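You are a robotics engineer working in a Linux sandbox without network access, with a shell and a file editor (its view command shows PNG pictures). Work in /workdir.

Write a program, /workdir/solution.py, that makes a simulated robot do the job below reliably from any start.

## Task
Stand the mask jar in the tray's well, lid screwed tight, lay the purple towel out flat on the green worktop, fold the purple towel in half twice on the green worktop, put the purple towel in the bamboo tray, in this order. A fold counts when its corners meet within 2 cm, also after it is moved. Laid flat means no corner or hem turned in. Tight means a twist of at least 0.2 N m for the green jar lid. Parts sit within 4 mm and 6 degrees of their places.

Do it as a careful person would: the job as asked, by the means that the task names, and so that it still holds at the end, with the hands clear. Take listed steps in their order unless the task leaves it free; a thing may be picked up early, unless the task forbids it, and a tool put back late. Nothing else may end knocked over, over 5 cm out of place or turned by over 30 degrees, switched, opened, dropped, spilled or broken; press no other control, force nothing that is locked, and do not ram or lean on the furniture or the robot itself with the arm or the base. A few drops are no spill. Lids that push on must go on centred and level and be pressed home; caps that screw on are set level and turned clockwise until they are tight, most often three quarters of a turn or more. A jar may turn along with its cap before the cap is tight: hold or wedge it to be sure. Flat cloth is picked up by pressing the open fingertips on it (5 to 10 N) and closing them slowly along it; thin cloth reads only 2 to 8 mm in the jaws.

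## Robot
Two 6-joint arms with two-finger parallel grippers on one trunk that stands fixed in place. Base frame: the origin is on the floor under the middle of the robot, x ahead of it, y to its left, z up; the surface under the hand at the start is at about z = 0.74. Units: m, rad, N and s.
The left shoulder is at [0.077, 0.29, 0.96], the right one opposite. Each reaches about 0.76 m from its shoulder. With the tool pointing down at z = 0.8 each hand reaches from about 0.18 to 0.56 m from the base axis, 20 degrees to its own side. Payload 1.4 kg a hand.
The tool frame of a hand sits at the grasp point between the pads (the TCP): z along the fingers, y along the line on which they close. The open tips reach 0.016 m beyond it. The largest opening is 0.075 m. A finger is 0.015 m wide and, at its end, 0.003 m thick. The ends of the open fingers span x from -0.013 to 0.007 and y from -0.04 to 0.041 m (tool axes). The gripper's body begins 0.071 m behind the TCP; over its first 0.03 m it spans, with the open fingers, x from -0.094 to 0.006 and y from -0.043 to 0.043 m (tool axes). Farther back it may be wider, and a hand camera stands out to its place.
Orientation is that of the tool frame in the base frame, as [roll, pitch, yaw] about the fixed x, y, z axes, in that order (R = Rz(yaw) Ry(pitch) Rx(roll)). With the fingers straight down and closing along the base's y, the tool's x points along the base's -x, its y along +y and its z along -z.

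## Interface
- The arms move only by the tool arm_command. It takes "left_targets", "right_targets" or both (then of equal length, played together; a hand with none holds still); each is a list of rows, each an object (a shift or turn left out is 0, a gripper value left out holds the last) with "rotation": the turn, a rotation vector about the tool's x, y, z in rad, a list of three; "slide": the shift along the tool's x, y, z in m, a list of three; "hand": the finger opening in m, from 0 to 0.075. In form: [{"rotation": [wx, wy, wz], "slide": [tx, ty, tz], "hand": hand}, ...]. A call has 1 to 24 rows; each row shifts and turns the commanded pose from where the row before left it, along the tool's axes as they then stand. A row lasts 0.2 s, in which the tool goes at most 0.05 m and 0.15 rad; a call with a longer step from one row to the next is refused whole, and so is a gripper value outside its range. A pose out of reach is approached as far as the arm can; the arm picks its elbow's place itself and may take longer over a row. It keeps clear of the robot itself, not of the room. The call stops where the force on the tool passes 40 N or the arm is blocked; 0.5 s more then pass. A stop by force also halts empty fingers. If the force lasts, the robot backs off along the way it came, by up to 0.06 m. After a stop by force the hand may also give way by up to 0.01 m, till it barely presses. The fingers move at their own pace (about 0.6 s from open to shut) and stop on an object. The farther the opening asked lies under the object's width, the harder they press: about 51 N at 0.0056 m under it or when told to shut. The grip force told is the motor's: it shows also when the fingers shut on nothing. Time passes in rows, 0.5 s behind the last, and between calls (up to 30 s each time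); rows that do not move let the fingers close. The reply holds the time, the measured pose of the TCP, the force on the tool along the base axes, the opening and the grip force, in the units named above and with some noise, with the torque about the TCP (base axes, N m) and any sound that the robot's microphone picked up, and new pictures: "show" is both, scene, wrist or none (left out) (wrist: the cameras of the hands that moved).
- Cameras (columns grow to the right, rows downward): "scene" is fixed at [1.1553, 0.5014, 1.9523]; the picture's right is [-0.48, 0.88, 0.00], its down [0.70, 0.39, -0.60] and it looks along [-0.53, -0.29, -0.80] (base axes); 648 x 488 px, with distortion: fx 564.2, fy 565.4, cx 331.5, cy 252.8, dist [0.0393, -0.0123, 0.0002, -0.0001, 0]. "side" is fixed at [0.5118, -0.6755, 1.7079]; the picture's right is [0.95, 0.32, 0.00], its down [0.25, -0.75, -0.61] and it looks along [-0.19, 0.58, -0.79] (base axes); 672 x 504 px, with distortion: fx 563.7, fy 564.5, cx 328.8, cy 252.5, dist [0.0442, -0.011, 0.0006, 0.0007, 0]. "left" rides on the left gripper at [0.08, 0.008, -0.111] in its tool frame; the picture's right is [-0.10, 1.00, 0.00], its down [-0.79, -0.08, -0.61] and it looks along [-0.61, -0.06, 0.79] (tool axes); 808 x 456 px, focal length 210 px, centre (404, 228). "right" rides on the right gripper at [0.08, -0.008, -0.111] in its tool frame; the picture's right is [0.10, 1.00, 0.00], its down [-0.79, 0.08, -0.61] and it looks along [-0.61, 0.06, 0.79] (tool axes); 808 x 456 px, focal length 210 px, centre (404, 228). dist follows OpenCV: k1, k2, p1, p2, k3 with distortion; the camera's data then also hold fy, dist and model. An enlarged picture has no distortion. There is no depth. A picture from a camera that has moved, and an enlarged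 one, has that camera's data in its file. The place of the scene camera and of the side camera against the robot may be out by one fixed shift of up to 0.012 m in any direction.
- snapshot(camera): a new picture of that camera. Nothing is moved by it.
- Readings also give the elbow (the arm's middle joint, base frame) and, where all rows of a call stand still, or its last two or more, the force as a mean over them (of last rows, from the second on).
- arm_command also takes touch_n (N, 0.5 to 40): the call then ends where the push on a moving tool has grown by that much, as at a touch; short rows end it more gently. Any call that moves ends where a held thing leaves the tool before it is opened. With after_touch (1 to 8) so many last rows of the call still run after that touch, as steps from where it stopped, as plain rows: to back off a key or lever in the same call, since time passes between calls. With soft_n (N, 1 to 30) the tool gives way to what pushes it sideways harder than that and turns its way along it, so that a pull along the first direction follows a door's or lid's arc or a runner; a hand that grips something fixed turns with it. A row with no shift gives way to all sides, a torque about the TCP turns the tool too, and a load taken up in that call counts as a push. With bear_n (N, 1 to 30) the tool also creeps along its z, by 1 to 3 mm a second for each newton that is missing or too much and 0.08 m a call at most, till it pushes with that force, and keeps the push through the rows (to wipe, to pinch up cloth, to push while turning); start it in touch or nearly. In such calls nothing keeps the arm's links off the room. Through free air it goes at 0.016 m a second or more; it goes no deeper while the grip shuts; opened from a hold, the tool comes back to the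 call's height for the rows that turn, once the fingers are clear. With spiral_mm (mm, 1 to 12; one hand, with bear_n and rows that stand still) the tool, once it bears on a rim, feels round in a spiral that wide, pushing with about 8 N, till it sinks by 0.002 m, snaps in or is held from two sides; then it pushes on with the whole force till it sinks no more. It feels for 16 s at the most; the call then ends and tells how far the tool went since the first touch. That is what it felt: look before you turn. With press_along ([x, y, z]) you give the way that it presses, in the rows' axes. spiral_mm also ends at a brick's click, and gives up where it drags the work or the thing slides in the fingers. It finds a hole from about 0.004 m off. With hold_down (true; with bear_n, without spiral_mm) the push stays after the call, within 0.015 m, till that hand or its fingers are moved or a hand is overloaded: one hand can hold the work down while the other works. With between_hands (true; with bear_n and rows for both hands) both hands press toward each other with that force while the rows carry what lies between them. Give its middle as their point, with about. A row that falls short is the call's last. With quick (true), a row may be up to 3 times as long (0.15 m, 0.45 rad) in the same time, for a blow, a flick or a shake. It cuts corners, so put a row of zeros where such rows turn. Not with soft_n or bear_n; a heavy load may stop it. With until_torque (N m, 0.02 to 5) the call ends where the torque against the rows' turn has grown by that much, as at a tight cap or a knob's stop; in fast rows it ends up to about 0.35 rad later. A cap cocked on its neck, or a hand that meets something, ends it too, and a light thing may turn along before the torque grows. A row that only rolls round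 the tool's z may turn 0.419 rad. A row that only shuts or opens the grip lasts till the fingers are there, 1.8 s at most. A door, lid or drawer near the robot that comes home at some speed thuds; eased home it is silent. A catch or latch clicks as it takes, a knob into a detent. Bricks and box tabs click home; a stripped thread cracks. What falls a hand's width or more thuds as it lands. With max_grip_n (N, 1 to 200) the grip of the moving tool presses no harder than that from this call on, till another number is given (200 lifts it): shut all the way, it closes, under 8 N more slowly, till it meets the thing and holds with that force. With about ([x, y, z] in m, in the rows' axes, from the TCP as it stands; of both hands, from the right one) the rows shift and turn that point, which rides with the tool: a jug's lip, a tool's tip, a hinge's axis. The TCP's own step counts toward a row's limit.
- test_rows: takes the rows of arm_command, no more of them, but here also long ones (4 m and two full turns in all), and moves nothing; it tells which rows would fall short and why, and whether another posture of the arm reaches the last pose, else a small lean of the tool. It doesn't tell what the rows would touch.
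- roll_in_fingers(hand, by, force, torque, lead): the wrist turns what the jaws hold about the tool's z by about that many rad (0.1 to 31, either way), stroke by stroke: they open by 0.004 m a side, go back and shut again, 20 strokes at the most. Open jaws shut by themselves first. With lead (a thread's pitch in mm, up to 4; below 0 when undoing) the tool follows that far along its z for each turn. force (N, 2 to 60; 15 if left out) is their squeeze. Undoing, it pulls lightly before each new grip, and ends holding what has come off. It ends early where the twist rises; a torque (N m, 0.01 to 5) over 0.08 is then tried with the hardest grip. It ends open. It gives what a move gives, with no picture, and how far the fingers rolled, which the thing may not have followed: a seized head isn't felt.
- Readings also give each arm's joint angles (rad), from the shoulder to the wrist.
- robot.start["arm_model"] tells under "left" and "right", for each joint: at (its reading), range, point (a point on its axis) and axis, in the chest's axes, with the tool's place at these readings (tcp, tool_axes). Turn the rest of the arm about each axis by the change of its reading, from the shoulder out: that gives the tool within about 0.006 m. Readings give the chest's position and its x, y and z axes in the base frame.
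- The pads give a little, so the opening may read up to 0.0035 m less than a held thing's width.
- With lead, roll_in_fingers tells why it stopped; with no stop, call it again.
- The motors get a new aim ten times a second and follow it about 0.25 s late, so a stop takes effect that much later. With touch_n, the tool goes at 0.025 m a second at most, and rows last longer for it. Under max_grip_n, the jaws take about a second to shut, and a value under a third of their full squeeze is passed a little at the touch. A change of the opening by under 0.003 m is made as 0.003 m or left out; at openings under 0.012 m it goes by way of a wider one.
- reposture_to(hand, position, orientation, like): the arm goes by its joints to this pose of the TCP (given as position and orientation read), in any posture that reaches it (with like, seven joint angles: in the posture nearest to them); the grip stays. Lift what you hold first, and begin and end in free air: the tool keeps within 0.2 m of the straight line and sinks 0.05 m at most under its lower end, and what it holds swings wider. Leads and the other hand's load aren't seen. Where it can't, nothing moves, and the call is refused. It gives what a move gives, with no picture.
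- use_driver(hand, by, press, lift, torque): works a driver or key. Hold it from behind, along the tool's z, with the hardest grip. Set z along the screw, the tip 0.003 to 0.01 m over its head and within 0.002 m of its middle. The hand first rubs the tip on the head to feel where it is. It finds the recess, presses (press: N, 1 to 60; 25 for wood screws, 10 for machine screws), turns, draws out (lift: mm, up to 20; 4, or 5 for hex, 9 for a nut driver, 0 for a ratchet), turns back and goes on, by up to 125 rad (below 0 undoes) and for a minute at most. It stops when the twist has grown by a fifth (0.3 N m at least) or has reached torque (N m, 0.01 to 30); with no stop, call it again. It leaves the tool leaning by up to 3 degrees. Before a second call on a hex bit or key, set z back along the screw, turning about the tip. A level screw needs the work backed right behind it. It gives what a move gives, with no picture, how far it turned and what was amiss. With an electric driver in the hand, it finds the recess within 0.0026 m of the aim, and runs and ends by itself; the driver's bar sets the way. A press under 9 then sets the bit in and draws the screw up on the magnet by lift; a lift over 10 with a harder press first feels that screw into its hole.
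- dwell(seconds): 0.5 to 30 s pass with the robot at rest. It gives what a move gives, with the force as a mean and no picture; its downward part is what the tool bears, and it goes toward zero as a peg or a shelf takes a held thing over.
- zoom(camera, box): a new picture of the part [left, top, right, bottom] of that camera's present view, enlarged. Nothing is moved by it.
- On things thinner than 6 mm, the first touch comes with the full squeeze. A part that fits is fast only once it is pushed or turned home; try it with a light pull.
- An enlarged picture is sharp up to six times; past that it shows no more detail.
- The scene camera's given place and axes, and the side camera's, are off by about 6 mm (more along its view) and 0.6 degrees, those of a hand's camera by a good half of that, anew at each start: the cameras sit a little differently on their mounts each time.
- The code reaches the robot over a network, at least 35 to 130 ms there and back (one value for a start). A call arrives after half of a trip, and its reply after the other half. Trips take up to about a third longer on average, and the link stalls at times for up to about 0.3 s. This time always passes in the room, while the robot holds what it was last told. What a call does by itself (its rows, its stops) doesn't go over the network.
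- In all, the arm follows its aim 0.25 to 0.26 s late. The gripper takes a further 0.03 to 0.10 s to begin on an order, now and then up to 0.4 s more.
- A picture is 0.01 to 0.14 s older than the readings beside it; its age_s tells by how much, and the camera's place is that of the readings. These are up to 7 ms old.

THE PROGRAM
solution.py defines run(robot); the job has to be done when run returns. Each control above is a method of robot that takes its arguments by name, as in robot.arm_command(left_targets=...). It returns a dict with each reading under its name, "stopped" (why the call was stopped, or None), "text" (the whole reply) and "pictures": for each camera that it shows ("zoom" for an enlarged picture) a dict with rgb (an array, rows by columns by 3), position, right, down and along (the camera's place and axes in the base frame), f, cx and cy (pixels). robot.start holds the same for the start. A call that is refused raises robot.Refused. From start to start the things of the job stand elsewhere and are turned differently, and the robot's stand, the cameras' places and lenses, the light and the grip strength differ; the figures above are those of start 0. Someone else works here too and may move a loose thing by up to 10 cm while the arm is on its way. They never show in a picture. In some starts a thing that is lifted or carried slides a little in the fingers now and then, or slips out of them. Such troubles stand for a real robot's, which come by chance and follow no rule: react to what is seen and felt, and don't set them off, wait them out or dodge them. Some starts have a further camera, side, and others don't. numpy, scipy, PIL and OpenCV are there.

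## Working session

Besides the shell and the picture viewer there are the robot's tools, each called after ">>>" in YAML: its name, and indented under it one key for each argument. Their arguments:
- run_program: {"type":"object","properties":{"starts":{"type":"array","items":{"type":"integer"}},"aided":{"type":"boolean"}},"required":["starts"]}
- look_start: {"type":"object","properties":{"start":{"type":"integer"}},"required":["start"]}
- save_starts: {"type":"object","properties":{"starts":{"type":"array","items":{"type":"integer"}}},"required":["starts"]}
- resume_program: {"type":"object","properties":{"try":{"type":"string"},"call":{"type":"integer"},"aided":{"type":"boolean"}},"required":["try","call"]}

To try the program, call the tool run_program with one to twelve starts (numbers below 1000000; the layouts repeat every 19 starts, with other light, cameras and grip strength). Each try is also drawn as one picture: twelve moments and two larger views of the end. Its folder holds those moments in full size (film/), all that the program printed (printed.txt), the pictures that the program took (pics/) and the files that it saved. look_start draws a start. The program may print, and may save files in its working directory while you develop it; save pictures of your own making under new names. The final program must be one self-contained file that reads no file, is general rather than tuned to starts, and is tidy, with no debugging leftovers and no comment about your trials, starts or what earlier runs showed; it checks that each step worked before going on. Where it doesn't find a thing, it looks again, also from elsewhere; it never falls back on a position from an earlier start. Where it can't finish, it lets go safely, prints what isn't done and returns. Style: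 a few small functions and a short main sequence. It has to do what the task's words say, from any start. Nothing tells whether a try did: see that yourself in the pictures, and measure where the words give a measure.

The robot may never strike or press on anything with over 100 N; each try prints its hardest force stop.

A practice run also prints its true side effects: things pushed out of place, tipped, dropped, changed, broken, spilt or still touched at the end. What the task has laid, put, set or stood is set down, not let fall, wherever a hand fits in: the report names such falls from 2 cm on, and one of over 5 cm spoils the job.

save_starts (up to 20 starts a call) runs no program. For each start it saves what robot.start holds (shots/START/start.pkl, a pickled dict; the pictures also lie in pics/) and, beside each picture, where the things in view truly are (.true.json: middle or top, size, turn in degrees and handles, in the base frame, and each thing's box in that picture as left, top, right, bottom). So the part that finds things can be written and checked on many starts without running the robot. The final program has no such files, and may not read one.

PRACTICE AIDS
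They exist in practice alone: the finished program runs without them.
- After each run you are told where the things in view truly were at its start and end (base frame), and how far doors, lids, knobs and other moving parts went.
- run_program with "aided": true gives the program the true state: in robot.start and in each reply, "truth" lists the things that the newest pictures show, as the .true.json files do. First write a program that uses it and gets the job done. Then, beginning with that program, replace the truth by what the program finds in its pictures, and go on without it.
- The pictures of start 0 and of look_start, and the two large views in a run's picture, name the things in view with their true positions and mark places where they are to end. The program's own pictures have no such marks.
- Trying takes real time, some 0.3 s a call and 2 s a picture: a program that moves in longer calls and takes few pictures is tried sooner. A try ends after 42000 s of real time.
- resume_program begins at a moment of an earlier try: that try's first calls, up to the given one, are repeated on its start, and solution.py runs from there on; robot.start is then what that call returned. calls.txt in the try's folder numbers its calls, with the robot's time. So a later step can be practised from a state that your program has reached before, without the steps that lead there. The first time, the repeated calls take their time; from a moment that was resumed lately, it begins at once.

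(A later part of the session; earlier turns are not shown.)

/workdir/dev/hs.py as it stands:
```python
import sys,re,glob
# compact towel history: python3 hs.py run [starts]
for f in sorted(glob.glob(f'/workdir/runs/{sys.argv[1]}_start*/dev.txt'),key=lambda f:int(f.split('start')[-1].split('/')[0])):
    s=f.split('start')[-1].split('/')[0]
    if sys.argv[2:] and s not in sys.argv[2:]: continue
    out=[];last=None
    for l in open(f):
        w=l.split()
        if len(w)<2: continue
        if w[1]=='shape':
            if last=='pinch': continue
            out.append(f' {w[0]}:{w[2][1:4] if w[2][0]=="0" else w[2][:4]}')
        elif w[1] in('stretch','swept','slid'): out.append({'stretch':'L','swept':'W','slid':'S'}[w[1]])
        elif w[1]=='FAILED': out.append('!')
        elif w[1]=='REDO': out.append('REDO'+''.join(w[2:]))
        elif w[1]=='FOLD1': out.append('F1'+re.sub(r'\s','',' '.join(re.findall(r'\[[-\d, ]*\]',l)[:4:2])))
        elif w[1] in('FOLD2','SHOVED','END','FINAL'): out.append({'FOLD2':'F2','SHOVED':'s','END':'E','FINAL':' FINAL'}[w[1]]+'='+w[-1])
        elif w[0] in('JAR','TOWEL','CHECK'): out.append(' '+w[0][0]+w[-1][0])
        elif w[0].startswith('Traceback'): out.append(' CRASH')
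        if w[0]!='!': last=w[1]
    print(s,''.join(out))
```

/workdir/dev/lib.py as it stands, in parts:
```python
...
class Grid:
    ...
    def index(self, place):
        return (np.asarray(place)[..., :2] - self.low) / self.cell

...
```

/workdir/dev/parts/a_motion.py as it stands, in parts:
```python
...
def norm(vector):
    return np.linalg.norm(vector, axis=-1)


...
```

>>> run_program:
  starts: [88,48,50,52,54,55,56,65,76,89,93,90]
  aided: true

```text
start 88: the program ran to its end; ended at 605 s after 375 calls; force stops 0; side effects: none; picture: runs/097_start88/film.png
truly, at the start (base frame, m): mask jar middle [0.484, 0.354, 0.764], turned 58.0 degrees; green jar lid middle [0.19, 0.397, 0.747], turned -4.0 degrees; purple towel middle [0.372, 0.141, 0.764], its own corners [[0.296, 0.06, 0.743], [0.467, 0.053, 0.743], [0.499, 0.21, 0.747], [0.288, 0.091, 0.762]], 26% lying open; green worktop top [0.435, 0.038, 0.74], turned -90.0 degrees; tray top [0.301, -0.298, 0.745], turned -90.0 degrees; bamboo tray middle [0.337, -0.298, 0.753], turned -90.0 degrees; tester wipe middle [0.404, 0.567, 0.804], its own corners [[0.373, 0.6, 0.803], [0.375, 0.54, 0.803], [0.435, 0.534, 0.803], [0.433, 0.594, 0.803]], 100% lying open; compact lid middle [0.305, 0.62, 0.814], turned to -0.0 degrees (shut 0.0, open 115.0); blush compact middle [0.305, 0.62, 0.805], turned -90.0 degrees; stray mascara middle [0.395, 0.68, 0.86], turned 0.0 degrees
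truly, at the end (base frame, m): mask jar middle [0.47, -0.302, 0.769], turned -126.0 degrees; green jar lid middle [0.47, -0.302, 0.791], turned 24.0 degrees; purple towel middle [0.301, -0.311, 0.758], its own corners [[0.2, -0.25, 0.748], [0.191, -0.257, 0.749], [0.194, -0.252, 0.76], [0.207, -0.246, 0.768]], 25% lying open; green worktop top [0.435, 0.038, 0.74], turned -90.0 degrees; tray top [0.3, -0.305, 0.745], turned -89.0 degrees; tester wipe middle [0.404, 0.567, 0.804], its own corners [[0.373, 0.6, 0.803], [0.375, 0.54, 0.803], [0.435, 0.534, 0.803], [0.433, 0.594, 0.803]], 100% lying open; bamboo tray middle [0.337, -0.304, 0.753], turned -89.0 degrees; compact lid middle [0.305, 0.62, 0.814], turned to -0.0 degrees (shut 0.0, open 115.0); blush compact middle [0.305, 0.62, 0.805], turned -90.0 degrees; pink scent flask middle [0.275, -0.583, 0.774], turned -85.0 degrees; atomiser pump middle [0.425, -0.603, 0.782], turned -90.0 degrees; stray mascara middle [0.395, 0.68, 0.86], turned 0.0 degrees; purple scent flask middle [0.291, -0.653, 0.774], turned -87.0 degrees; atomiser pump middle [0.425, -0.653, 0.782], turned -90.0 degrees; pump holder middle [0.425, -0.653, 0.769], turned -90.0 degrees; atomiser pump middle [0.425, -0.703, 0.782], turned -90.0 degrees
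truly, parts that move: compact lid turns from 0 (shut) to 115 (open) degrees: -0 at the start, -0 to -0 on the way, -0 at the end; shaker cup turns from 0 (shut) to 360 (open) degrees: -0 at the start, -0 to -0 on the way, -0 at the end

start 48: the program ran to its end; ended at 920 s after 515 calls; force stops 0; side effects: none; picture: runs/097_start48/film.png
truly, at the start (base frame, m): mask jar middle [0.444, 0.243, 0.764], turned 123.0 degrees; green jar lid middle [0.353, 0.292, 0.747], turned 148.0 degrees; purple towel middle [0.441, 0.039, 0.766], its own corners [[0.352, 0.016, 0.743], [0.477, -0.083, 0.743], [0.558, 0.067, 0.755], [0.346, 0.032, 0.777]], 25% lying open; green worktop top [0.535, -0.012, 0.74], turned -90.0 degrees; tray top [0.401, -0.348, 0.745], turned -90.0 degrees; compact lid middle [0.405, 0.57, 0.814], turned to -0.0 degrees (shut 0.0, open 115.0); blush compact middle [0.405, 0.57, 0.805], turned -90.0 degrees; tester wipe middle [0.504, 0.517, 0.804], its own corners [[0.473, 0.55, 0.803], [0.475, 0.49, 0.803], [0.535, 0.484, 0.803], [0.533, 0.544, 0.803]], 100% lying open; stray mascara middle [0.495, 0.63, 0.86], turned 0.0 degrees; tester brush middle [0.438, 0.687, 0.808], turned 86.0 degrees; bamboo tray middle [0.437, -0.348, 0.753], turned -90.0 degrees; tester brush middle [0.438, 0.727, 0.808], turned 86.0 degrees; glass cloth middle [0.638, 0.588, 0.803], its own corners [[0.559, 0.66, 0.804], [0.567, 0.512, 0.803], [0.714, 0.517, 0.803], [0.706, 0.665, 0.803]], 100% lying open
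truly, at the end (base frame, m): mask jar middle [0.573, -0.351, 0.769], turned 23.0 degrees; green jar lid middle [0.573, -0.351, 0.791], turned 163.0 degrees; purple towel middle [0.401, -0.362, 0.758], its own corners [[0.289, -0.319, 0.751], [0.304, -0.301, 0.748], [0.299, -0.318, 0.774], [0.286, -0.311, 0.757]], 27% lying open; green worktop top [0.535, -0.012, 0.74], turned -90.0 degrees; tray top [0.403, -0.357, 0.745], turned -88.0 degrees; compact lid middle [0.405, 0.57, 0.814], turned to -0.0 degrees (shut 0.0, open 115.0); blush compact middle [0.405, 0.57, 0.805], turned -90.0 degrees; bamboo tray middle [0.439, -0.355, 0.753], turned -88.0 degrees; tester wipe middle [0.504, 0.517, 0.804], its own corners [[0.473, 0.55, 0.803], [0.475, 0.49, 0.803], [0.535, 0.484, 0.803], [0.533, 0.544, 0.803]], 100% lying open; pink scent flask middle [0.375, -0.633, 0.774], turned -85.0 degrees; stray mascara middle [0.495, 0.63, 0.86], turned 0.0 degrees; tester brush middle [0.438, 0.687, 0.808], turned 86.0 degrees; purple scent flask middle [0.391, -0.703, 0.774], turned -87.0 degrees; atomiser pump middle [0.525, -0.653, 0.782], turned -90.0 degrees; tester brush middle [0.438, 0.727, 0.808], turned 86.0 degrees; atomiser pump middle [0.525, -0.703, 0.782], turned -90.0 degrees
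truly, parts that move: compact lid turns from 0 (shut) to 115 (open) degrees: -0 at the start, -0 to -0 on the way, -0 at the end; shaker cup turns from 0 (shut) to 360 (open) degrees: -0 at the start, -0 to -0 on the way, -0 at the end
The fold is not true: the towel is spread out again.
Trying again: a hand was stopped on its way

start 50: the program ran to its end; ended at 730 s after 440 calls; force stops 0; side effects: none; picture: runs/097_start50/film.png
truly, at the start (base frame, m): mask jar middle [0.484, 0.354, 0.764], turned 58.0 degrees; green jar lid middle [0.19, 0.397, 0.747], turned -4.0 degrees; purple towel middle [0.372, 0.141, 0.764], its own corners [[0.296, 0.06, 0.743], [0.467, 0.053, 0.743], [0.499, 0.21, 0.747], [0.288, 0.091, 0.762]], 26% lying open; green worktop top [0.435, 0.038, 0.74], turned -90.0 degrees; tray top [0.301, -0.298, 0.745], turned -90.0 degrees; compact lid middle [0.305, 0.62, 0.814], turned to -0.0 degrees (shut 0.0, open 115.0); blush compact middle [0.305, 0.62, 0.805], turned -90.0 degrees; tester wipe middle [0.404, 0.567, 0.804], its own corners [[0.373, 0.6, 0.803], [0.375, 0.54, 0.803], [0.435, 0.534, 0.803], [0.433, 0.594, 0.803]], 100% lying open; stray mascara middle [0.395, 0.68, 0.86], turned 0.0 degrees; tester brush middle [0.338, 0.737, 0.808], turned 86.0 degrees; bamboo tray middle [0.337, -0.298, 0.753], turned -90.0 degrees; tester brush middle [0.338, 0.777, 0.808], turned 86.0 degrees; glass cloth middle [0.538, 0.638, 0.803], its own corners [[0.459, 0.71, 0.804], [0.467, 0.562, 0.803], [0.614, 0.567, 0.803], [0.606, 0.715, 0.803]], 100% lying open
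truly, at the end (base frame, m): mask jar middle [0.471, -0.298, 0.769], turned -41.0 degrees; green jar lid middle [0.471, -0.298, 0.79], turned -18.0 degrees; purple towel middle [0.298, -0.301, 0.758], its own corners [[0.189, -0.248, 0.761], [0.2, -0.247, 0.769], [0.194, -0.247, 0.748], [0.183, -0.257, 0.752]], 25% lying open; green worktop top [0.435, 0.038, 0.74], turned -90.0 degrees; tray top [0.301, -0.298, 0.745], turned -90.0 degrees; tester wipe middle [0.404, 0.567, 0.804], its own corners [[0.373, 0.6, 0.803], [0.375, 0.54, 0.803], [0.435, 0.534, 0.803], [0.433, 0.594, 0.803]], 100% lying open; bamboo tray middle [0.338, -0.298, 0.753], turned -90.0 degrees; compact lid middle [0.305, 0.62, 0.814], turned to -0.0 degrees (shut 0.0, open 115.0); blush compact middle [0.305, 0.62, 0.805], turned -90.0 degrees; pink scent flask middle [0.275, -0.583, 0.774], turned -85.0 degrees; atomiser pump middle [0.425, -0.603, 0.782], turned -90.0 degrees; stray mascara middle [0.395, 0.68, 0.86], turned 0.0 degrees; purple scent flask middle [0.291, -0.653, 0.774], turned -87.0 degrees; atomiser pump middle [0.425, -0.653, 0.782], turned -90.0 degrees; pump holder middle [0.425, -0.653, 0.769], turned -90.0 degrees; tester brush middle [0.338, 0.737, 0.808], turned 86.0 degrees
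truly, parts that move: compact lid turns from 0 (shut) to 115 (open) degrees: -0 at the start, -0 to -0 on the way, -0 at the end; shaker cup turns from 0 (shut) to 360 (open) degrees: -0 at the start, -0 to -0 on the way, -0 at the end; power switch turns from -12 (shut) to 12 (open) degrees: -12 at the start, -12 to -12 on the way, -12 at the end
Trying again: a hand was stopped on its way
Trying again: a hand was stopped over the towel
Trying again: a hand was stopped over the towel

start 52: the program ran to its end; ended at 749 s after 396 calls; force stops 0; side effects: none; picture: runs/097_start52/film.png
truly, at the start (base frame, m): mask jar middle [0.506, 0.336, 0.764], turned 11.0 degrees; green jar lid middle [0.432, 0.227, 0.747], turned -24.0 degrees; purple towel middle [0.466, 0.062, 0.762], its own corners [[0.374, 0.005, 0.743], [0.54, -0.039, 0.743], [0.602, 0.11, 0.743], [0.375, 0.006, 0.769]], 27% lying open; green worktop top [0.535, -0.012, 0.74], turned -90.0 degrees; tray top [0.401, -0.348, 0.745], turned -90.0 degrees; compact lid middle [0.405, 0.57, 0.814], turned to -0.0 degrees (shut 0.0, open 115.0); blush compact middle [0.405, 0.57, 0.805], turned -90.0 degrees; tester wipe middle [0.504, 0.517, 0.804], its own corners [[0.473, 0.55, 0.803], [0.475, 0.49, 0.803], [0.535, 0.484, 0.803], [0.533, 0.544, 0.803]], 100% lying open; stray mascara middle [0.495, 0.63, 0.86], turned 0.0 degrees; tester brush middle [0.438, 0.687, 0.808], turned 86.0 degrees; bamboo tray middle [0.437, -0.348, 0.753], turned -90.0 degrees; tester brush middle [0.438, 0.727, 0.808], turned 86.0 degrees; glass cloth middle [0.638, 0.588, 0.803], its own corners [[0.559, 0.66, 0.804], [0.567, 0.512, 0.803], [0.714, 0.517, 0.803], [0.706, 0.665, 0.803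]], 100% lying open
truly, at the end (base frame, m): mask jar middle [0.571, -0.347, 0.769], turned -88.0 degrees; green jar lid middle [0.571, -0.347, 0.79], turned -4.0 degrees; purple towel middle [0.404, -0.348, 0.758], its own corners [[0.295, -0.296, 0.76], [0.308, -0.295, 0.771], [0.294, -0.301, 0.748], [0.286, -0.31, 0.75]], 25% lying open; green worktop top [0.535, -0.012, 0.74], turned -90.0 degrees; tray top [0.401, -0.348, 0.745], turned -90.0 degrees; compact lid middle [0.405, 0.57, 0.814], turned to -0.0 degrees (shut 0.0, open 115.0); blush compact middle [0.405, 0.57, 0.805], turned -90.0 degrees; bamboo tray middle [0.437, -0.348, 0.753], turned -90.0 degrees; tester wipe middle [0.504, 0.517, 0.804], its own corners [[0.473, 0.55, 0.803], [0.475, 0.49, 0.803], [0.535, 0.484, 0.803], [0.533, 0.544, 0.803]], 100% lying open; pink scent flask middle [0.375, -0.633, 0.774], turned -85.0 degrees; stray mascara middle [0.495, 0.63, 0.86], turned 0.0 degrees; tester brush middle [0.438, 0.687, 0.808], turned 86.0 degrees; purple scent flask middle [0.391, -0.703, 0.774], turned -87.0 degrees; atomiser pump middle [0.525, -0.653, 0.782], turned -90.0 degrees; tester brush middle [0.438, 0.727, 0.808], turned 86.0 degrees; atomiser pump middle [0.525, -0.703, 0.782], turned -90.0 degrees
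truly, parts that move: compact lid turns from 0 (shut) to 115 (open) degrees: -0 at the start, -0 to -0 on the way, -0 at the end
Trying again: a hand was stopped on its way

start 54: the program ran to its end; ended at 463 s after 271 calls; force stops 0; side effects: none; picture: runs/097_start54/film.png
truly, at the start (base frame, m): mask jar middle [0.365, 0.344, 0.764], turned -161.0 degrees; green jar lid middle [0.238, 0.479, 0.747], turned -127.0 degrees; purple towel middle [0.407, 0.213, 0.765], its own corners [[0.326, 0.16, 0.743], [0.48, 0.102, 0.743], [0.52, 0.29, 0.743], [0.307, 0.196, 0.777]], 27% lying open; green worktop top [0.435, 0.088, 0.74], turned -90.0 degrees; tray top [0.301, -0.248, 0.745], turned -90.0 degrees; bamboo tray middle [0.337, -0.248, 0.753], turned -90.0 degrees; tester wipe middle [0.404, 0.617, 0.804], its own corners [[0.373, 0.65, 0.803], [0.375, 0.59, 0.803], [0.435, 0.584, 0.803], [0.433, 0.644, 0.803]], 100% lying open
truly, at the end (base frame, m): mask jar middle [0.471, -0.248, 0.769], turned 34.0 degrees; green jar lid middle [0.471, -0.248, 0.791], turned -135.0 degrees; purple towel middle [0.311, -0.263, 0.758], its own corners [[0.202, -0.195, 0.76], [0.22, -0.185, 0.774], [0.221, -0.194, 0.748], [0.217, -0.2, 0.754]], 27% lying open; green worktop top [0.435, 0.088, 0.74], turned -90.0 degrees; tray top [0.301, -0.248, 0.745], turned -90.0 degrees; pink scent flask middle [0.275, -0.533, 0.774], turned -85.0 degrees; atomiser pump middle [0.425, -0.553, 0.782], turned -90.0 degrees; purple scent flask middle [0.291, -0.603, 0.774], turned -87.0 degrees; bamboo tray middle [0.337, -0.248, 0.753], turned -90.0 degrees; atomiser pump middle [0.425, -0.603, 0.782], turned -90.0 degrees; tester wipe middle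 [0.404, 0.617, 0.804], its own corners [[0.373, 0.65, 0.803], [0.375, 0.59, 0.803], [0.435, 0.584, 0.803], [0.433, 0.644, 0.803]], 100% lying open; compact lid middle [0.305, 0.67, 0.814], turned to -0.0 degrees (shut 0.0, open 115.0); pump holder middle [0.425, -0.603, 0.769], turned -90.0 degrees; blush compact middle [0.305, 0.67, 0.805], turned -90.0 degrees; atomiser pump middle [0.425, -0.653, 0.782], turned -90.0 degrees; teal scent flask middle [0.283, -0.672, 0.774], turned -97.0 degrees
truly, parts that move: compact lid turns from 0 (shut) to 115 (open) degrees: -0 at the start, -0 to -0 on the way, -0 at the end

start 55: the program ran to its end; ended at 589 s after 328 calls; force stops 0; side effects: none; picture: runs/097_start55/film.png
truly, at the start (base frame, m): mask jar middle [0.545, 0.267, 0.764], turned -86.0 degrees; green jar lid middle [0.253, 0.324, 0.747], turned 68.0 degrees; purple towel middle [0.439, 0.132, 0.765], its own corners [[0.364, 0.059, 0.743], [0.528, 0.044, 0.743], [0.533, 0.218, 0.766], [0.354, 0.078, 0.773]], 26% lying open; green worktop top [0.435, 0.038, 0.74], turned -90.0 degrees; tray top [0.301, -0.298, 0.745], turned -90.0 degrees; bamboo tray middle [0.337, -0.298, 0.753], turned -90.0 degrees; tester wipe middle [0.404, 0.567, 0.804], its own corners [[0.373, 0.6, 0.803], [0.375, 0.54, 0.803], [0.435, 0.534, 0.803], [0.433, 0.594, 0.803]], 100% lying open; compact lid middle [0.305, 0.62, 0.814], turned to -0.0 degrees (shut 0.0, open 115.0); blush compact middle [0.305, 0.62, 0.805], turned -90.0 degrees
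truly, at the end (base frame, m): mask jar middle [0.47, -0.298, 0.769], turned 101.0 degrees; green jar lid middle [0.47, -0.298, 0.79], turned 66.0 degrees; purple towel middle [0.304, -0.308, 0.758], its own corners [[0.2, -0.245, 0.76], [0.217, -0.242, 0.767], [0.203, -0.245, 0.748], [0.195, -0.253, 0.757]], 25% lying open; green worktop top [0.435, 0.038, 0.74], turned -90.0 degrees; tray top [0.301, -0.298, 0.745], turned -90.0 degrees; bamboo tray middle [0.337, -0.298, 0.753], turned -90.0 degrees; tester wipe middle [0.404, 0.567, 0.804], its own corners [[0.373, 0.6, 0.803], [0.375, 0.54, 0.803], [0.435, 0.534, 0.803], [0.433, 0.594, 0.803]], 100% lying open; pink scent flask middle [0.275, -0.583, 0.774], turned -85.0 degrees; compact lid middle [0.305, 0.62, 0.814], turned to -0.0 degrees (shut 0.0, open 115.0); blush compact middle [0.305, 0.62, 0.805], turned -90.0 degrees; atomiser pump middle [0.425, -0.603, 0.782], turned -90.0 degrees; stray mascara middle [0.395, 0.68, 0.86], turned 0.0 degrees; purple scent flask middle [0.291, -0.653, 0.774], turned -87.0 degrees; atomiser pump middle [0.425, -0.653, 0.782], turned -90.0 degrees; pump holder middle [0.425, -0.653, 0.769], turned -90.0 degrees; atomiser pump middle [0.425, -0.703, 0.782], turned -90.0 degrees
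truly, parts that move: compact lid turns from 0 (shut) to 115 (open) degrees: -0 at the start, -0 to -0 on the way, -0 at the end; shaker cup turns from 0 (shut) to 360 (open) degrees: -0 at the start, -0 to -0 on the way, -0 at the end

start 56: the program ran to its end; ended at 519 s after 305 calls; force stops 0; side effects: none; picture: runs/097_start56/film.png
truly, at the start (base frame, m): mask jar middle [0.497, 0.258, 0.764], turned 128.0 degrees; green jar lid middle [0.583, 0.413, 0.747], turned -122.0 degrees; purple towel middle [0.464, 0.122, 0.765], its own corners [[0.378, 0.099, 0.743], [0.499, -0.004, 0.743], [0.568, 0.149, 0.743], [0.366, 0.103, 0.778]], 26% lying open; green worktop top [0.435, 0.038, 0.74], turned -90.0 degrees; tray top [0.301, -0.298, 0.745], turned -90.0 degrees; compact lid middle [0.305, 0.62, 0.814], turned to -0.0 degrees (shut 0.0, open 115.0); blush compact middle [0.305, 0.62, 0.805], turned -90.0 degrees; tester wipe middle [0.404, 0.567, 0.804], its own corners [[0.373, 0.6, 0.803], [0.375, 0.54, 0.803], [0.435, 0.534, 0.803], [0.433, 0.594, 0.803]], 100% lying open; stray mascara middle [0.395, 0.68, 0.86], turned 0.0 degrees; bamboo tray middle [0.337, -0.298, 0.753], turned -90.0 degrees; tester brush middle [0.338, 0.737, 0.808], turned 86.0 degrees; tester brush middle [0.338, 0.777, 0.808], turned 86.0 degrees; glass cloth middle [0.538, 0.638, 0.803], its own corners [[0.459, 0.71, 0.804], [0.467, 0.562, 0.803], [0.614, 0.567, 0.803], [0.606, 0.715, 0.803]], 100% lying open
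truly, at the end (base frame, m): mask jar middle [0.471, -0.297, 0.769], turned -66.0 degrees; green jar lid middle [0.471, -0.297, 0.791], turned -146.0 degrees; purple towel middle [0.303, -0.309, 0.758], its own corners [[0.191, -0.251, 0.758], [0.206, -0.241, 0.765], [0.208, -0.248, 0.748], [0.198, -0.254, 0.753]], 26% lying open; green worktop top [0.435, 0.038, 0.74], turned -90.0 degrees; tray top [0.3, -0.298, 0.745], turned -90.0 degrees; tester wipe middle [0.404, 0.567, 0.804], its own corners [[0.373, 0.6, 0.803], [0.375, 0.54, 0.803], [0.435, 0.534, 0.803], [0.433, 0.594, 0.803]], 100% lying open; bamboo tray middle [0.337, -0.298, 0.753], turned -90.0 degrees; compact lid middle [0.305, 0.62, 0.814], turned to -0.0 degrees (shut 0.0, open 115.0); pink scent flask middle [0.275, -0.583, 0.774], turned -85.0 degrees; blush compact middle [0.305, 0.62, 0.805], turned -90.0 degrees; atomiser pump middle [0.425, -0.603, 0.782], turned -90.0 degrees; stray mascara middle [0.395, 0.68, 0.86], turned 0.0 degrees; purple scent flask middle [0.291, -0.653, 0.774], turned -87.0 degrees; atomiser pump middle [0.425, -0.653, 0.782], turned -90.0 degrees; pump holder middle [0.425, -0.653, 0.769], turned -90.0 degrees; atomiser pump middle [0.425, -0.703, 0.782], turned -90.0 degrees
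truly, parts that move: compact lid turns from 0 (shut) to 115 (open) degrees: -0 at the start, -0 to -0 on the way, -0 at the end

start 65: the program ran to its end; ended at 424 s after 251 calls; force stops 0; side effects: none; picture: runs/097_start65/film.png
truly, at the start (base frame, m): mask jar middle [0.354, 0.429, 0.764], turned 153.0 degrees; green jar lid middle [0.437, 0.304, 0.747], turned 157.0 degrees; purple towel middle [0.411, 0.114, 0.766], its own corners [[0.325, 0.094, 0.743], [0.444, -0.008, 0.743], [0.517, 0.142, 0.748], [0.324, 0.095, 0.792]], 24% lying open; green worktop top [0.485, 0.038, 0.74], turned -90.0 degrees; tray top [0.351, -0.298, 0.745], turned -90.0 degrees; compact lid middle [0.355, 0.62, 0.814], turned to -0.0 degrees (shut 0.0, open 115.0); blush compact middle [0.355, 0.62, 0.805], turned -90.0 degrees; tester wipe middle [0.454, 0.567, 0.804], its own corners [[0.423, 0.6, 0.803], [0.425, 0.54, 0.803], [0.485, 0.534, 0.803], [0.483, 0.594, 0.803]], 100% lying open; stray mascara middle [0.445, 0.68, 0.86], turned 0.0 degrees; bamboo tray middle [0.387, -0.298, 0.753], turned -90.0 degrees; tester brush middle [0.388, 0.737, 0.808], turned 86.0 degrees; tester brush middle [0.388, 0.777, 0.808], turned 86.0 degrees; glass cloth middle [0.588, 0.638, 0.803], its own corners [[0.509, 0.71, 0.804], [0.517, 0.562, 0.803], [0.664, 0.567, 0.803], [0.656, 0.715, 0.803]], 100% lying open
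truly, at the end (base frame, m): mask jar middle [0.521, -0.298, 0.769], turned -29.0 degrees; green jar lid middle [0.521, -0.298, 0.791], turned 160.0 degrees; purple towel middle [0.352, -0.305, 0.758], its own corners [[0.24, -0.265, 0.759], [0.253, -0.249, 0.769], [0.248, -0.245, 0.748], [0.241, -0.255, 0.755]], 26% lying open; green worktop top [0.485, 0.038, 0.74], turned -90.0 degrees; tray top [0.351, -0.297, 0.745], turned -90.0 degrees; compact lid middle [0.355, 0.62, 0.814], turned to -0.0 degrees (shut 0.0, open 115.0); pink scent flask middle [0.325, -0.583, 0.774], turned -85.0 degrees; blush compact middle [0.355, 0.62, 0.805], turned -90.0 degrees; bamboo tray middle [0.387, -0.297, 0.753], turned -90.0 degrees; tester wipe middle [0.454, 0.567, 0.804], its own corners [[0.423, 0.6, 0.803], [0.425, 0.54, 0.803], [0.485, 0.534, 0.803], [0.483, 0.594, 0.803]], 100% lying open; purple scent flask middle [0.341, -0.653, 0.774], turned -87.0 degrees; atomiser pump middle [0.475, -0.603, 0.782], turned -90.0 degrees; stray mascara middle [0.445, 0.68, 0.86], turned 0.0 degrees; atomiser pump middle [0.475, -0.653, 0.782], turned -90.0 degrees; pump holder middle [0.475, -0.653, 0.769], turned -90.0 degrees; teal scent flask middle [0.333, -0.722, 0.774], turned -97.0 degrees
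truly, parts that move: compact lid turns from 0 (shut) to 115 (open) degrees: -0 at the start, -0 to -0 on the way, -0 at the end

start 76: the program ran to its end; ended at 528 s after 319 calls; force stops 0; side effects: none; picture: runs/097_start76/film.png
truly, at the start (base frame, m): mask jar middle [0.412, 0.37, 0.764], turned 0.0 degrees; green jar lid middle [0.506, 0.371, 0.747], turned 146.0 degrees; purple towel middle [0.357, 0.093, 0.764], its own corners [[0.27, 0.072, 0.743], [0.391, -0.031, 0.743], [0.471, 0.134, 0.743], [0.257, 0.111, 0.765]], 26% lying open; green worktop top [0.435, -0.012, 0.74], turned -90.0 degrees; tray top [0.301, -0.348, 0.745], turned -90.0 degrees; compact lid middle [0.305, 0.57, 0.814], turned to -0.0 degrees (shut 0.0, open 115.0); blush compact middle [0.305, 0.57, 0.805], turned -90.0 degrees; stray mascara middle [0.395, 0.63, 0.86], turned 0.0 degrees; tester wipe middle [0.404, 0.517, 0.804], its own corners [[0.373, 0.55, 0.803], [0.375, 0.49, 0.803], [0.435, 0.484, 0.803], [0.433, 0.544, 0.803]], 100% lying open; tester brush middle [0.338, 0.687, 0.808], turned 86.0 degrees; tester brush middle [0.338, 0.727, 0.808], turned 86.0 degrees; glass cloth middle [0.538, 0.588, 0.803], its own corners [[0.459, 0.66, 0.804], [0.467, 0.512, 0.803], [0.614, 0.517, 0.803], [0.606, 0.665, 0.803]], 100% lying open; bamboo tray middle [0.337, -0.348, 0.753], turned -90.0 degrees
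truly, at the end (base frame, m): mask jar middle [0.471, -0.347, 0.769], turned -109.0 degrees; green jar lid middle [0.471, -0.347, 0.791], turned 67.0 degrees; purple towel middle [0.3, -0.352, 0.759], its own corners [[0.201, -0.29, 0.761], [0.214, -0.291, 0.771], [0.201, -0.274, 0.748], [0.194, -0.291, 0.756]], 26% lying open; green worktop top [0.435, -0.012, 0.74], turned -90.0 degrees; tray top [0.301, -0.347, 0.745], turned -90.0 degrees; compact lid middle [0.305, 0.57, 0.814], turned to -0.0 degrees (shut 0.0, open 115.0); blush compact middle [0.305, 0.57, 0.805], turned -90.0 degrees; tester wipe middle [0.404, 0.517, 0.804], its own corners [[0.373, 0.55, 0.803], [0.375, 0.49, 0.803], [0.435, 0.484, 0.803], [0.433, 0.544, 0.803]], 100% lying open; bamboo tray middle [0.337, -0.347, 0.753], turned -90.0 degrees; stray mascara middle [0.395, 0.63, 0.86], turned 0.0 degrees; pink scent flask middle [0.275, -0.633, 0.774], turned -85.0 degrees; tester brush middle [0.338, 0.687, 0.808], turned 86.0 degrees; atomiser pump middle [0.425, -0.653, 0.782], turned -90.0 degrees; purple scent flask middle [0.291, -0.703, 0.774], turned -87.0 degrees; glass cloth middle [0.538, 0.588, 0.803], its own corners [[0.459, 0.66, 0.804], [0.467, 0.512, 0.803], [0.614, 0.517, 0.803], [0.606, 0.665, 0.803]], 100% lying open; tester brush middle [0.338, 0.727, 0.808], turned 86.0 degrees
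truly, parts that move: compact lid turns from 0 (shut) to 115 (open) degrees: -0 at the start, -0 to -0 on the way, -0 at the end; shaker cup turns from 0 (shut) to 360 (open) degrees: -0 at the start, -0 to -0 on the way, -0 at the end
Trying again: the lid isn't where it was seen
Trying again: a hand was stopped on its way

start 89: the program ran to its end; ended at 783 s after 410 calls; force stops 0; side effects: none; picture: runs/097_start89/film.png
truly, at the start (base frame, m): mask jar middle [0.328, 0.376, 0.764], turned -78.0 degrees; green jar lid middle [0.495, 0.354, 0.747], turned 57.0 degrees; purple towel middle [0.368, 0.01, 0.766], its own corners [[0.296, -0.061, 0.743], [0.461, -0.083, 0.743], [0.45, 0.109, 0.743], [0.284, -0.035, 0.769]], 26% lying open; green worktop top [0.435, -0.012, 0.74], turned -90.0 degrees; tray top [0.301, -0.348, 0.745], turned -90.0 degrees; compact lid middle [0.305, 0.57, 0.814], turned to -0.0 degrees (shut 0.0, open 115.0); blush compact middle [0.305, 0.57, 0.805], turned -90.0 degrees; stray mascara middle [0.395, 0.63, 0.86], turned 0.0 degrees; tester wipe middle [0.404, 0.517, 0.804], its own corners [[0.373, 0.55, 0.803], [0.375, 0.49, 0.803], [0.435, 0.484, 0.803], [0.433, 0.544, 0.803]], 100% lying open; tester brush middle [0.338, 0.687, 0.808], turned 86.0 degrees; bamboo tray middle [0.337, -0.348, 0.753], turned -90.0 degrees; tester brush middle [0.338, 0.727, 0.808], turned 86.0 degrees; glass cloth middle [0.538, 0.588, 0.803], its own corners [[0.459, 0.66, 0.804], [0.467, 0.512, 0.803], [0.614, 0.517, 0.803], [0.606, 0.665, 0.803]], 100% lying open
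truly, at the end (base frame, m): mask jar middle [0.471, -0.348, 0.769], turned 107.0 degrees; green jar lid middle [0.471, -0.348, 0.792], turned 111.0 degrees; purple towel middle [0.3, -0.355, 0.757], its own corners [[0.205, -0.291, 0.77], [0.195, -0.292, 0.769], [0.19, -0.31, 0.754], [0.198, -0.288, 0.755]], 25% lying open; green worktop top [0.435, -0.012, 0.74], turned -90.0 degrees; tray top [0.301, -0.348, 0.745], turned -90.0 degrees; compact lid middle [0.305, 0.57, 0.814], turned to -0.0 degrees (shut 0.0, open 115.0); tester wipe middle [0.404, 0.517, 0.804], its own corners [[0.373, 0.55, 0.803], [0.375, 0.49, 0.803], [0.435, 0.484, 0.803], [0.433, 0.544, 0.803]], 100% lying open; blush compact middle [0.305, 0.57, 0.805], turned -90.0 degrees; bamboo tray middle [0.337, -0.348, 0.753], turned -90.0 degrees; stray mascara middle [0.395, 0.63, 0.86], turned 0.0 degrees; pink scent flask middle [0.275, -0.633, 0.774], turned -85.0 degrees; tester brush middle [0.338, 0.687, 0.808], turned 86.0 degrees; atomiser pump middle [0.425, -0.653, 0.782], turned -90.0 degrees; glass cloth middle [0.538, 0.588, 0.803], its own corners [[0.459, 0.66, 0.804], [0.467, 0.512, 0.803], [0.614, 0.517, 0.803], [0.606, 0.665, 0.803]], 100% lying open; purple scent flask middle [0.291, -0.703, 0.774], turned -87.0 degrees; tester brush middle [0.338, 0.727, 0.808], turned 86.0 degrees
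truly, parts that move: compact lid turns from 0 (shut) to 115 (open) degrees: -0 at the start, -0 to -0 on the way, -0 at the end; shaker cup turns from 0 (shut) to 360 (open) degrees: -0 at the start, -0 to -0 on the way, -0 at the end
Trying again: the towel was not found

start 93: the program ran to its end; ended at 436 s after 273 calls; force stops 0; side effects: none; picture: runs/097_start93/film.png
truly, at the start (base frame, m): mask jar middle [0.545, 0.267, 0.764], turned -86.0 degrees; green jar lid middle [0.253, 0.324, 0.747], turned 68.0 degrees; purple towel middle [0.439, 0.132, 0.765], its own corners [[0.364, 0.059, 0.743], [0.528, 0.044, 0.743], [0.533, 0.218, 0.766], [0.354, 0.078, 0.773]], 26% lying open; green worktop top [0.435, 0.038, 0.74], turned -90.0 degrees; tray top [0.301, -0.298, 0.745], turned -90.0 degrees; compact lid middle [0.305, 0.62, 0.814], turned to -0.0 degrees (shut 0.0, open 115.0); blush compact middle [0.305, 0.62, 0.805], turned -90.0 degrees; tester wipe middle [0.404, 0.567, 0.804], its own corners [[0.373, 0.6, 0.803], [0.375, 0.54, 0.803], [0.435, 0.534, 0.803], [0.433, 0.594, 0.803]], 100% lying open; stray mascara middle [0.395, 0.68, 0.86], turned 0.0 degrees; bamboo tray middle [0.337, -0.298, 0.753], turned -90.0 degrees; tester brush middle [0.338, 0.737, 0.808], turned 86.0 degrees; tester brush middle [0.338, 0.777, 0.808], turned 86.0 degrees; glass cloth middle [0.538, 0.638, 0.803], its own corners [[0.459, 0.71, 0.804], [0.467, 0.562, 0.803], [0.614, 0.567, 0.803], [0.606, 0.715, 0.803]], 100% lying open
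truly, at the end (base frame, m): mask jar middle [0.47, -0.299, 0.769], turned 62.0 degrees; green jar lid middle [0.47, -0.299, 0.791], turned 66.0 degrees; purple towel middle [0.3, -0.312, 0.758], its own corners [[0.191, -0.25, 0.762], [0.205, -0.245, 0.768], [0.2, -0.248, 0.748], [0.192, -0.255, 0.754]], 26% lying open; green worktop top [0.435, 0.038, 0.74], turned -90.0 degrees; tray top [0.301, -0.298, 0.745], turned -90.0 degrees; tester wipe middle [0.404, 0.567, 0.804], its own corners [[0.373, 0.6, 0.803], [0.375, 0.54, 0.803], [0.435, 0.534, 0.803], [0.433, 0.594, 0.803]], 100% lying open; bamboo tray middle [0.337, -0.298, 0.753], turned -90.0 degrees; compact lid middle [0.305, 0.62, 0.814], turned to -0.0 degrees (shut 0.0, open 115.0); pink scent flask middle [0.275, -0.583, 0.774], turned -85.0 degrees; blush compact middle [0.305, 0.62, 0.805], turned -90.0 degrees; atomiser pump middle [0.425, -0.603, 0.782], turned -90.0 degrees; stray mascara middle [0.395, 0.68, 0.86], turned 0.0 degrees; purple scent flask middle [0.291, -0.653, 0.774], turned -87.0 degrees; atomiser pump middle [0.425, -0.653, 0.782], turned -90.0 degrees; pump holder middle [0.425, -0.653, 0.769], turned -90.0 degrees; atomiser pump middle [0.425, -0.703, 0.782], turned -90.0 degrees
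truly, parts that move: compact lid turns from 0 (shut) to 115 (open) degrees: -0 at the start, -0 to -0 on the way, -0 at the end

start 90: the program ran to its end; ended at 1065 s after 551 calls; force stops 0; side effects: none; picture: runs/097_start90/film.png
truly, at the start (base frame, m): mask jar middle [0.506, 0.336, 0.764], turned 11.0 degrees; green jar lid middle [0.432, 0.227, 0.747], turned -24.0 degrees; purple towel middle [0.466, 0.062, 0.762], its own corners [[0.374, 0.005, 0.743], [0.54, -0.039, 0.743], [0.602, 0.11, 0.743], [0.375, 0.006, 0.769]], 27% lying open; green worktop top [0.535, -0.012, 0.74], turned -90.0 degrees; tray top [0.401, -0.348, 0.745], turned -90.0 degrees; compact lid middle [0.405, 0.57, 0.814], turned to -0.0 degrees (shut 0.0, open 115.0); blush compact middle [0.405, 0.57, 0.805], turned -90.0 degrees; tester wipe middle [0.504, 0.517, 0.804], its own corners [[0.473, 0.55, 0.803], [0.475, 0.49, 0.803], [0.535, 0.484, 0.803], [0.533, 0.544, 0.803]], 100% lying open; stray mascara middle [0.495, 0.63, 0.86], turned 0.0 degrees; tester brush middle [0.438, 0.687, 0.808], turned 86.0 degrees; bamboo tray middle [0.437, -0.348, 0.753], turned -90.0 degrees; tester brush middle [0.438, 0.727, 0.808], turned 86.0 degrees; glass cloth middle [0.638, 0.588, 0.803], its own corners [[0.559, 0.66, 0.804], [0.567, 0.512, 0.803], [0.714, 0.517, 0.803], [0.706, 0.665, 0.803]], 100% lying open
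truly, at the end (base frame, m): mask jar middle [0.571, -0.354, 0.769], turned -88.0 degrees; green jar lid middle [0.571, -0.354, 0.791], turned -3.0 degrees; purple towel middle [0.402, -0.371, 0.757], its own corners [[0.3, -0.306, 0.749], [0.293, -0.323, 0.753], [0.289, -0.319, 0.758], [0.306, -0.3, 0.761]], 27% lying open; green worktop top [0.535, -0.012, 0.74], turned -90.0 degrees; tray top [0.402, -0.361, 0.745], turned -88.0 degrees; compact lid middle [0.405, 0.57, 0.814], turned to -0.0 degrees (shut 0.0, open 115.0); blush compact middle [0.405, 0.57, 0.805], turned -90.0 degrees; bamboo tray middle [0.438, -0.36, 0.753], turned -88.0 degrees; tester wipe middle [0.504, 0.517, 0.804], its own corners [[0.473, 0.55, 0.803], [0.475, 0.49, 0.803], [0.535, 0.484, 0.803], [0.533, 0.544, 0.803]], 100% lying open; pink scent flask middle [0.375, -0.633, 0.774], turned -85.0 degrees; stray mascara middle [0.495, 0.63, 0.86], turned 0.0 degrees; tester brush middle [0.438, 0.687, 0.808], turned 86.0 degrees; purple scent flask middle [0.391, -0.703, 0.774], turned -87.0 degrees; tester brush middle [0.438, 0.727, 0.808], turned 86.0 degrees; atomiser pump middle [0.525, -0.653, 0.782], turned -90.0 degrees; atomiser pump middle [0.525, -0.703, 0.782], turned -90.0 degrees
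truly, parts that move: compact lid turns from 0 (shut) to 115 (open) degrees: -0 at the start, -0 to -0 on the way, -0 at the end; shaker cup turns from 0 (shut) to 360 (open) degrees: -0 at the start, -0 to -0 on the way, -0 at the end
Trying again: the jar isn't where it was seen
Trying again: the towel was not found
Trying again: the fingers missed the towel
```

```bash
cd /workdir/dev; python3 hs.py 097; grep -h '^  !' ../runs/097_start*/dev.txt | cut -c1-260 | grep -v "torque" | head -20
```

```text
48  JT 140:.23S 146:.27L 171:1.01F1[10,9][-1,9] 197:.52F2=193 233:.28s=184 242:.28REDO[166.3252.8]! 263:.31L 291:.45L 311:.58L 339:.64L 359:.70L 379:.67L 414:.96L 433:1.00F1[16,15][2,11] 459:.51F2=28 491:.26s=20 500:.26E=23 510:.26 TT FINAL=23 CT
50 ! JT 220:.25L 248:.58L 270:.83L 290:.69! 303:.69! 316:.69L 339:.89L 358:1.01F1[13,17][-2,8] 384:.51F2=13 416:.26s=12 425:.28E=20 435:.25 TT FINAL=20 CT
52  JT 159:.25L 188:.72L 211:.78L 235:.88L 255:.86L 275:.87! 288:.87L 310:1.01F1[16,11][-2,7] 336:.51F2=24 372:.27s=24 381:.27E=27 391:.25 TT FINAL=27 CT
54  JT 142:.25L 170:.99L 189:1.02F1[-2,8][0,6] 215:.51F2=18 247:.27s=19 256:.28E=21 266:.27 TT FINAL=21 CT
55  JT 160:.25L 190:.87L 209:.92L 228:.97L 246:1.01F1[10,12][-1,7] 272:.51F2=20 304:.27s=19 313:.28E=25 323:.26 TT FINAL=25 CT
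56  JT 175:.25S 181:.25L 205:1.01L 223:1.01F1[4,8][-2,11] 249:.51F2=14 281:.27s=15 290:.28E=18 300:.27 TT FINAL=18 CT
65  JT 139:.24S 145:.27L 169:1.01F1[-10,8][-3,9] 195:.51F2=14 227:.27s=14 236:.28E=22 246:.26 TT FINAL=22 CT
76 !! JT 190:.24L 219:.91L 237:1.00F1[12,16][0,11] 263:.51F2=22 295:.26s=21 304:.27E=21 314:.25 TT FINAL=21 CT
88  JT 204:.25L 228:.26L 252:.81L 275:.96L 293:1.01F1[-6,-9][-4,-7] 319:.51F2=11 351:.27s=10 360:.27E=19 370:.26 TT FINAL=19 CT
89  JT 144:.24L 174:.62L 194:.45! 207:.25L 233:.29L 251:.39L 271:.50L 291:.53L 310:.68L 328:1.01F1[-6,-12][11,-10] 354:.51F2=15 386:.27s=16 395:.28E=24 405:.26 TT FINAL=24 CT
90 ! JT 169:.25! 182:.35L 214:.35! 227:.35L 255:.50L 278:.61S 284:.53L 305:.59L 330:.61L 361:.41L 381:.43L 401:.70L 421:1.00F1[5,-13][7,-5] 447:.51F2=18 479:.27s=19 488:.26E=26 498:.28s=26 506:.28s=26 514:.27s=26 522:.27s=26 530:.27s=26 538:.27s=26 546:.27 TT FINAL=26 CT
93  JT 159:.25L 191:1.00F1[9,6][3,8] 217:.51F2=12 249:.27s=12 258:.28E=16 268:.27 TT FINAL=16 CT
  ! 252 arm_command ['right hand out of reach, approached as far as the arm can: row 15 (row 15: the arm would meet the other arm; short by 0.01 m and 0.087 rad)']
  ! 66 arm_command ["left hand out of reach, approached as far as the arm can: row 2 (row 2: the arm would meet the robot's body; short by 0.004 m and 0.0 rad)"]
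  ! 67 arm_command ["left hand out of reach, approached as far as the arm can: row 1 (row 1: the arm would meet the robot's body; short by 0.016 m and 0.0 rad)"]
  ! 293 arm_command ["right hand out of reach, approached as far as the arm can: row 4 (row 4: the arm would meet the robot's body; short by 0.013 m and 0.0 rad)"]
  ! 306 arm_command ["left hand out of reach, approached as far as the arm can: row 3 (row 3: the arm would meet the robot's body; short by 0.007 m and 0.0 rad)"]
  ! 278 arm_command ["right hand out of reach, approached as far as the arm can: row 20 (row 20: the arm would meet the robot's body; short by 0.022 m and 0.0 rad)"]
  ! 93 arm_command ['stopped in row 5 (left hand): the held thing left the tool; the commanded pose is now the measured one']
```

```bash
cd /workdir/dev; sed -n '/FLAT/,$p' ../runs/097_start52/dev.txt | cut -c1-190
```

```text
310 FLAT
313 corner l [332. 258.] seen-true [(3, -1.4, -1.6)]
315 corner r [ 346. -170.] seen-true [(0, -0.3, 2.7)]
317 inset [  7.6 -23. ] [ 7.  23.1]
318 pinch l [350 235 19] [0.11 0.01 -1.54] Fz 4.6 gap 4.6 r [360 -147 16] [0.1 -0.0 1.61] Fz 4.8 gap 4.4
321 corner l [464. 275.] seen-true [(2, -7.7, -1.5)]
323 corner r [ 464. -153.] seen-true [(1, -1.0, 3.8)]
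323 far [[265 -159 98] [465 -156 9] [472 277 3] [262 264 104]] open 0.79 top 113
326 corner l [476. 279.] seen-true [(2, -4.5, 0.8)]
328 corner r [ 462. -152.] seen-true [(1, -1.8, 2.8)]
328 far [[414 -143 49] [463 -154 9] [480 279 3] [415 279 55]] open 0.52 top 64
329 landed [-0.2 -1.9] [1.4 0.2] [[429 -143 32] [463 -153 8] [485 281 3] [441 282 39]] open 0.51 top 47
331 open top-bottom R/L [16, 11] z [3, 13] [-2, 7] z [3, 10] at [463, -154] [483, 288]
333 FOLD1 top-bottom R/L [16, 11] z [3, 13] [-2, 7] z [3, 10] at [463, -154] [483, 288]
336 shape 0.518 [[479 -143 13] [463 -154 3] [485 281 3] [483 288 10]] open 0.53 top 21
339 corner r [ 459. -152.] seen-true [(0, -20.2, -8.4), (1, -4.1, 2.6)]
341 inset [-53.9   5.8]
342 pinch r [407 -138 18] [0.16 0.15 -0.01] Fz 9.6 gap 12.2
345 corner r [457.  20.] seen-true [(2, -5.1, 7.0), (3, -3.1, 1.0)]
349 corner r [456.  22.] seen-true [(2, -6.3, 9.1), (3, -4.4, 2.1)]
351 beyond 17.9 true 18.8
354 landed [1.9 0.4]
355 held at [450, -5] along [20, 26, 2, -49] across [-8, -5, -13, 25] z [3, 9, 38, 49] spread 81
357 open at [456, 7] along [9, 17, -8, -18] across [-1, 2, -5, 5] z [3, 9, 40, 46] spread 35
359 FOLD2 at [458, 12] along [4, 11, -3, -13] across [0, 3, -6, 3] z [3, 7, 16, 27] spread 24
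372 shape 0.271 [[464 10 16] [455 0 27] [457 17 3] [454 24 7]] open 0.27 top 36
372 stow 0.30 [-30.2 267.3] 1.61
378 SHOVED at [318, -40] along [4, 12, -3, -12] across [0, 3, -6, 4] z [3, 6, 16, 26] spread 24
381 shape 0.276 [[321 -34 16] [330 -44 26] [314 -40 3] [306 -43 6]] open 0.27 top 35
381 stow 0.23 [ -6.  234.7] 0.10
384 pinch r [376 -154 24] [0.02 0.22 -0.11] Fz 10.1 gap 15.9
385 drawn r [394 -382 52] [-0.0 0.01 -0.12] Fz 0.6 gap 12.4
388 END at [310, -305] along [2, 10, 1, -12] across [0, 9, -5, -5] z [8, 10, 20, 31] spread 27
391 shape 0.254 [[310 -301 20] [323 -300 31] [309 -306 8] [301 -315 10]] open 0.25 top 48
391 stow 1.146e-08 [ 0.3 -4.4] -0.10
TOWEL DONE True
392 FINAL at [310, -305] along [2, 10, 1, -12] across [0, 9, -5, -5] z [8, 10, 20, 31] spread 27
395 step [ 593. -353.]
CHECK True
jar [ 585.5 -352.8  769. ] [ 580. -353.]
wall 1668.8819029331207 748.0
```

```bash
cd /workdir/dev; cat > ft.py <<'E'
import sys,re,glob,numpy as np
# fold table: layers b,s,t,u (bottom..top) relative to bottom; along/across outward
np.set_printoptions(linewidth=200,suppress=True,precision=0)
def C(l): return np.array(re.findall(r'\[(-?\d+) (-?\d+) (-?\d+)\]',l[l.index('[['):])[:4],float)
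def sp(c): return max(np.linalg.norm(c[i,:2]-c[j,:2]) for i in range(4) for j in range(i))
rows=[]
for f in sorted(sum((glob.glob(f'/workdir/runs/{p}_start*/dev.txt') for p in sys.argv[1:]),[])):
    c=None;st=None
    for l in open(f):
        w=l.split()
        if len(w)<2: continue
        if w[1]=='FLAT':
            d=c[:,:2]-c[:,:2].mean(0);o=[np.argmax(d@k) for k in([1,1],[-1,1],[-1,-1],[1,-1])];R={}
        elif w[1] in('FOLD1','FOLD2','END'): st=w[1]
        elif w[1]=='shape' and '[[' in l:
            c=C(l)
            if st and 'o' in dir():
                k=c[o];R[st]=k
                if st=='END' and len(R)==3:
                    a,b,e=R['FOLD1'],R['FOLD2'],R['END']
                    r=np.r_[(a[1]-a[0])[:2],(a[2]-a[3])[:2],(b[1:]-b[0])[:,1],(b[1:]-b[0])[:,0],sp(b),-(e[1:]-e[0])[:,0],(e[1:]-e[0])[:,1],sp(e)]
                    rows.append(r);print(f.split('/')[-2].replace('_start','/'),('L%3d%3d R%4d%3d | al%3d%4d%4d ac%4d%4d%4d =%2d | al%3d%4d%4d ac%4d%4d%4d =%2d'%tuple(r.round())))
            st=None
F='L%3d%3d R%4d%3d | al%3d%4d%4d ac%4d%4d%4d =%2d | al%3d%4d%4d ac%4d%4d%4d =%2d'
print('mean  ',F%tuple(np.mean(rows,0).round()));print('sd    ',F%tuple(np.std(rows,0).round()))
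E
python3 ft.py 090 093 097
```

```text
093/88 L -3  7 R  12 12 | al  7  13   4 ac  -2  -2 -10 =13 | al  5  13   0 ac -13 -12 -11 =18
093/91 L  3  4 R  -5  6 | al  1  13  -1 ac   4   0   9 =17 | al  1  13  -7 ac  -2  -1  14 =25
093/92 L  2 15 R  15  9 | al 12  16   7 ac   2   5  -7 =17 | al 11  17  -2 ac  -4  -1   1 =19
093/94 L -6  6 R   3 14 | al  6  10  -2 ac  -4   3  -5 =14 | al  8  16   6 ac -18  -9  -3 =20
093/96 L  5 11 R   9  7 | al 10  19   1 ac   4   3  -3 =19 | al  9  19   2 ac  -2  -3   5 =19
097/48 L  2 11 R  16 16 | al 10  12 -10 ac   2  -2 -19 =29 | al 15  18   5 ac -18 -10 -17 =23
097/50 L -2  8 R  13 17 | al  8  -1  -4 ac  -1   0  -8 =14 | al 11   5  -6 ac -10  -1   0 =20
097/52 L -2  7 R  16 11 | al  7  -7 -17 ac  -3   7  -2 =24 | al  8  -1 -14 ac  -9   5   6 =27
097/54 L  0  6 R  -2  8 | al  3  17   2 ac   2   5   7 =18 | al  4  19   1 ac  -6  -1   9 =21
097/55 L -1  7 R  10 12 | al  6  -2 -14 ac  -1   4   0 =20 | al  8   3 -14 ac  -8   0   3 =25
097/56 L -2 11 R   4  8 | al  9  14   3 ac   0   0  -3 =14 | al 10  17   2 ac  -6  -3   7 =18
097/65 L -3  9 R -10  8 | al 10  11  -2 ac  -1  -8  -3 =14 | al  7   8  -5 ac -10 -20  -4 =22
097/76 L  0 11 R  12 16 | al 10   2  -8 ac   1  -3 -11 =22 | al  8   1 -12 ac -17 -16 -17 =21
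097/88 L  4  7 R   6  9 | al  8   4  -3 ac   3   6   2 =11 | al  9   6  -7 ac  -7  -2   4 =19
097/89 L-11 10 R   6 12 | al  9   3  -3 ac -12   2  -4 =15 | al  8   3  -7 ac -22  -4  -3 =24
097/90 L -7  5 R  -5 13 | al  4   7  -9 ac  -7  -5   3 =18 | al  7  11  -6 ac -16 -12   6 =26
097/93 L  3  8 R   9  6 | al  6   4  -6 ac   3   5   1 =12 | al  8   9  -5 ac  -7  -2   3 =16
mean   L -1  8 R   6 11 | al  7   8  -4 ac  -1   1  -3 =17 | al  8  10  -4 ac -10  -5   0 =21
sd     L  4  3 R   8  3 | al  3   7   6 ac   4   4   7 = 4 | al  3   7   6 ac   6   6   8 = 3
```

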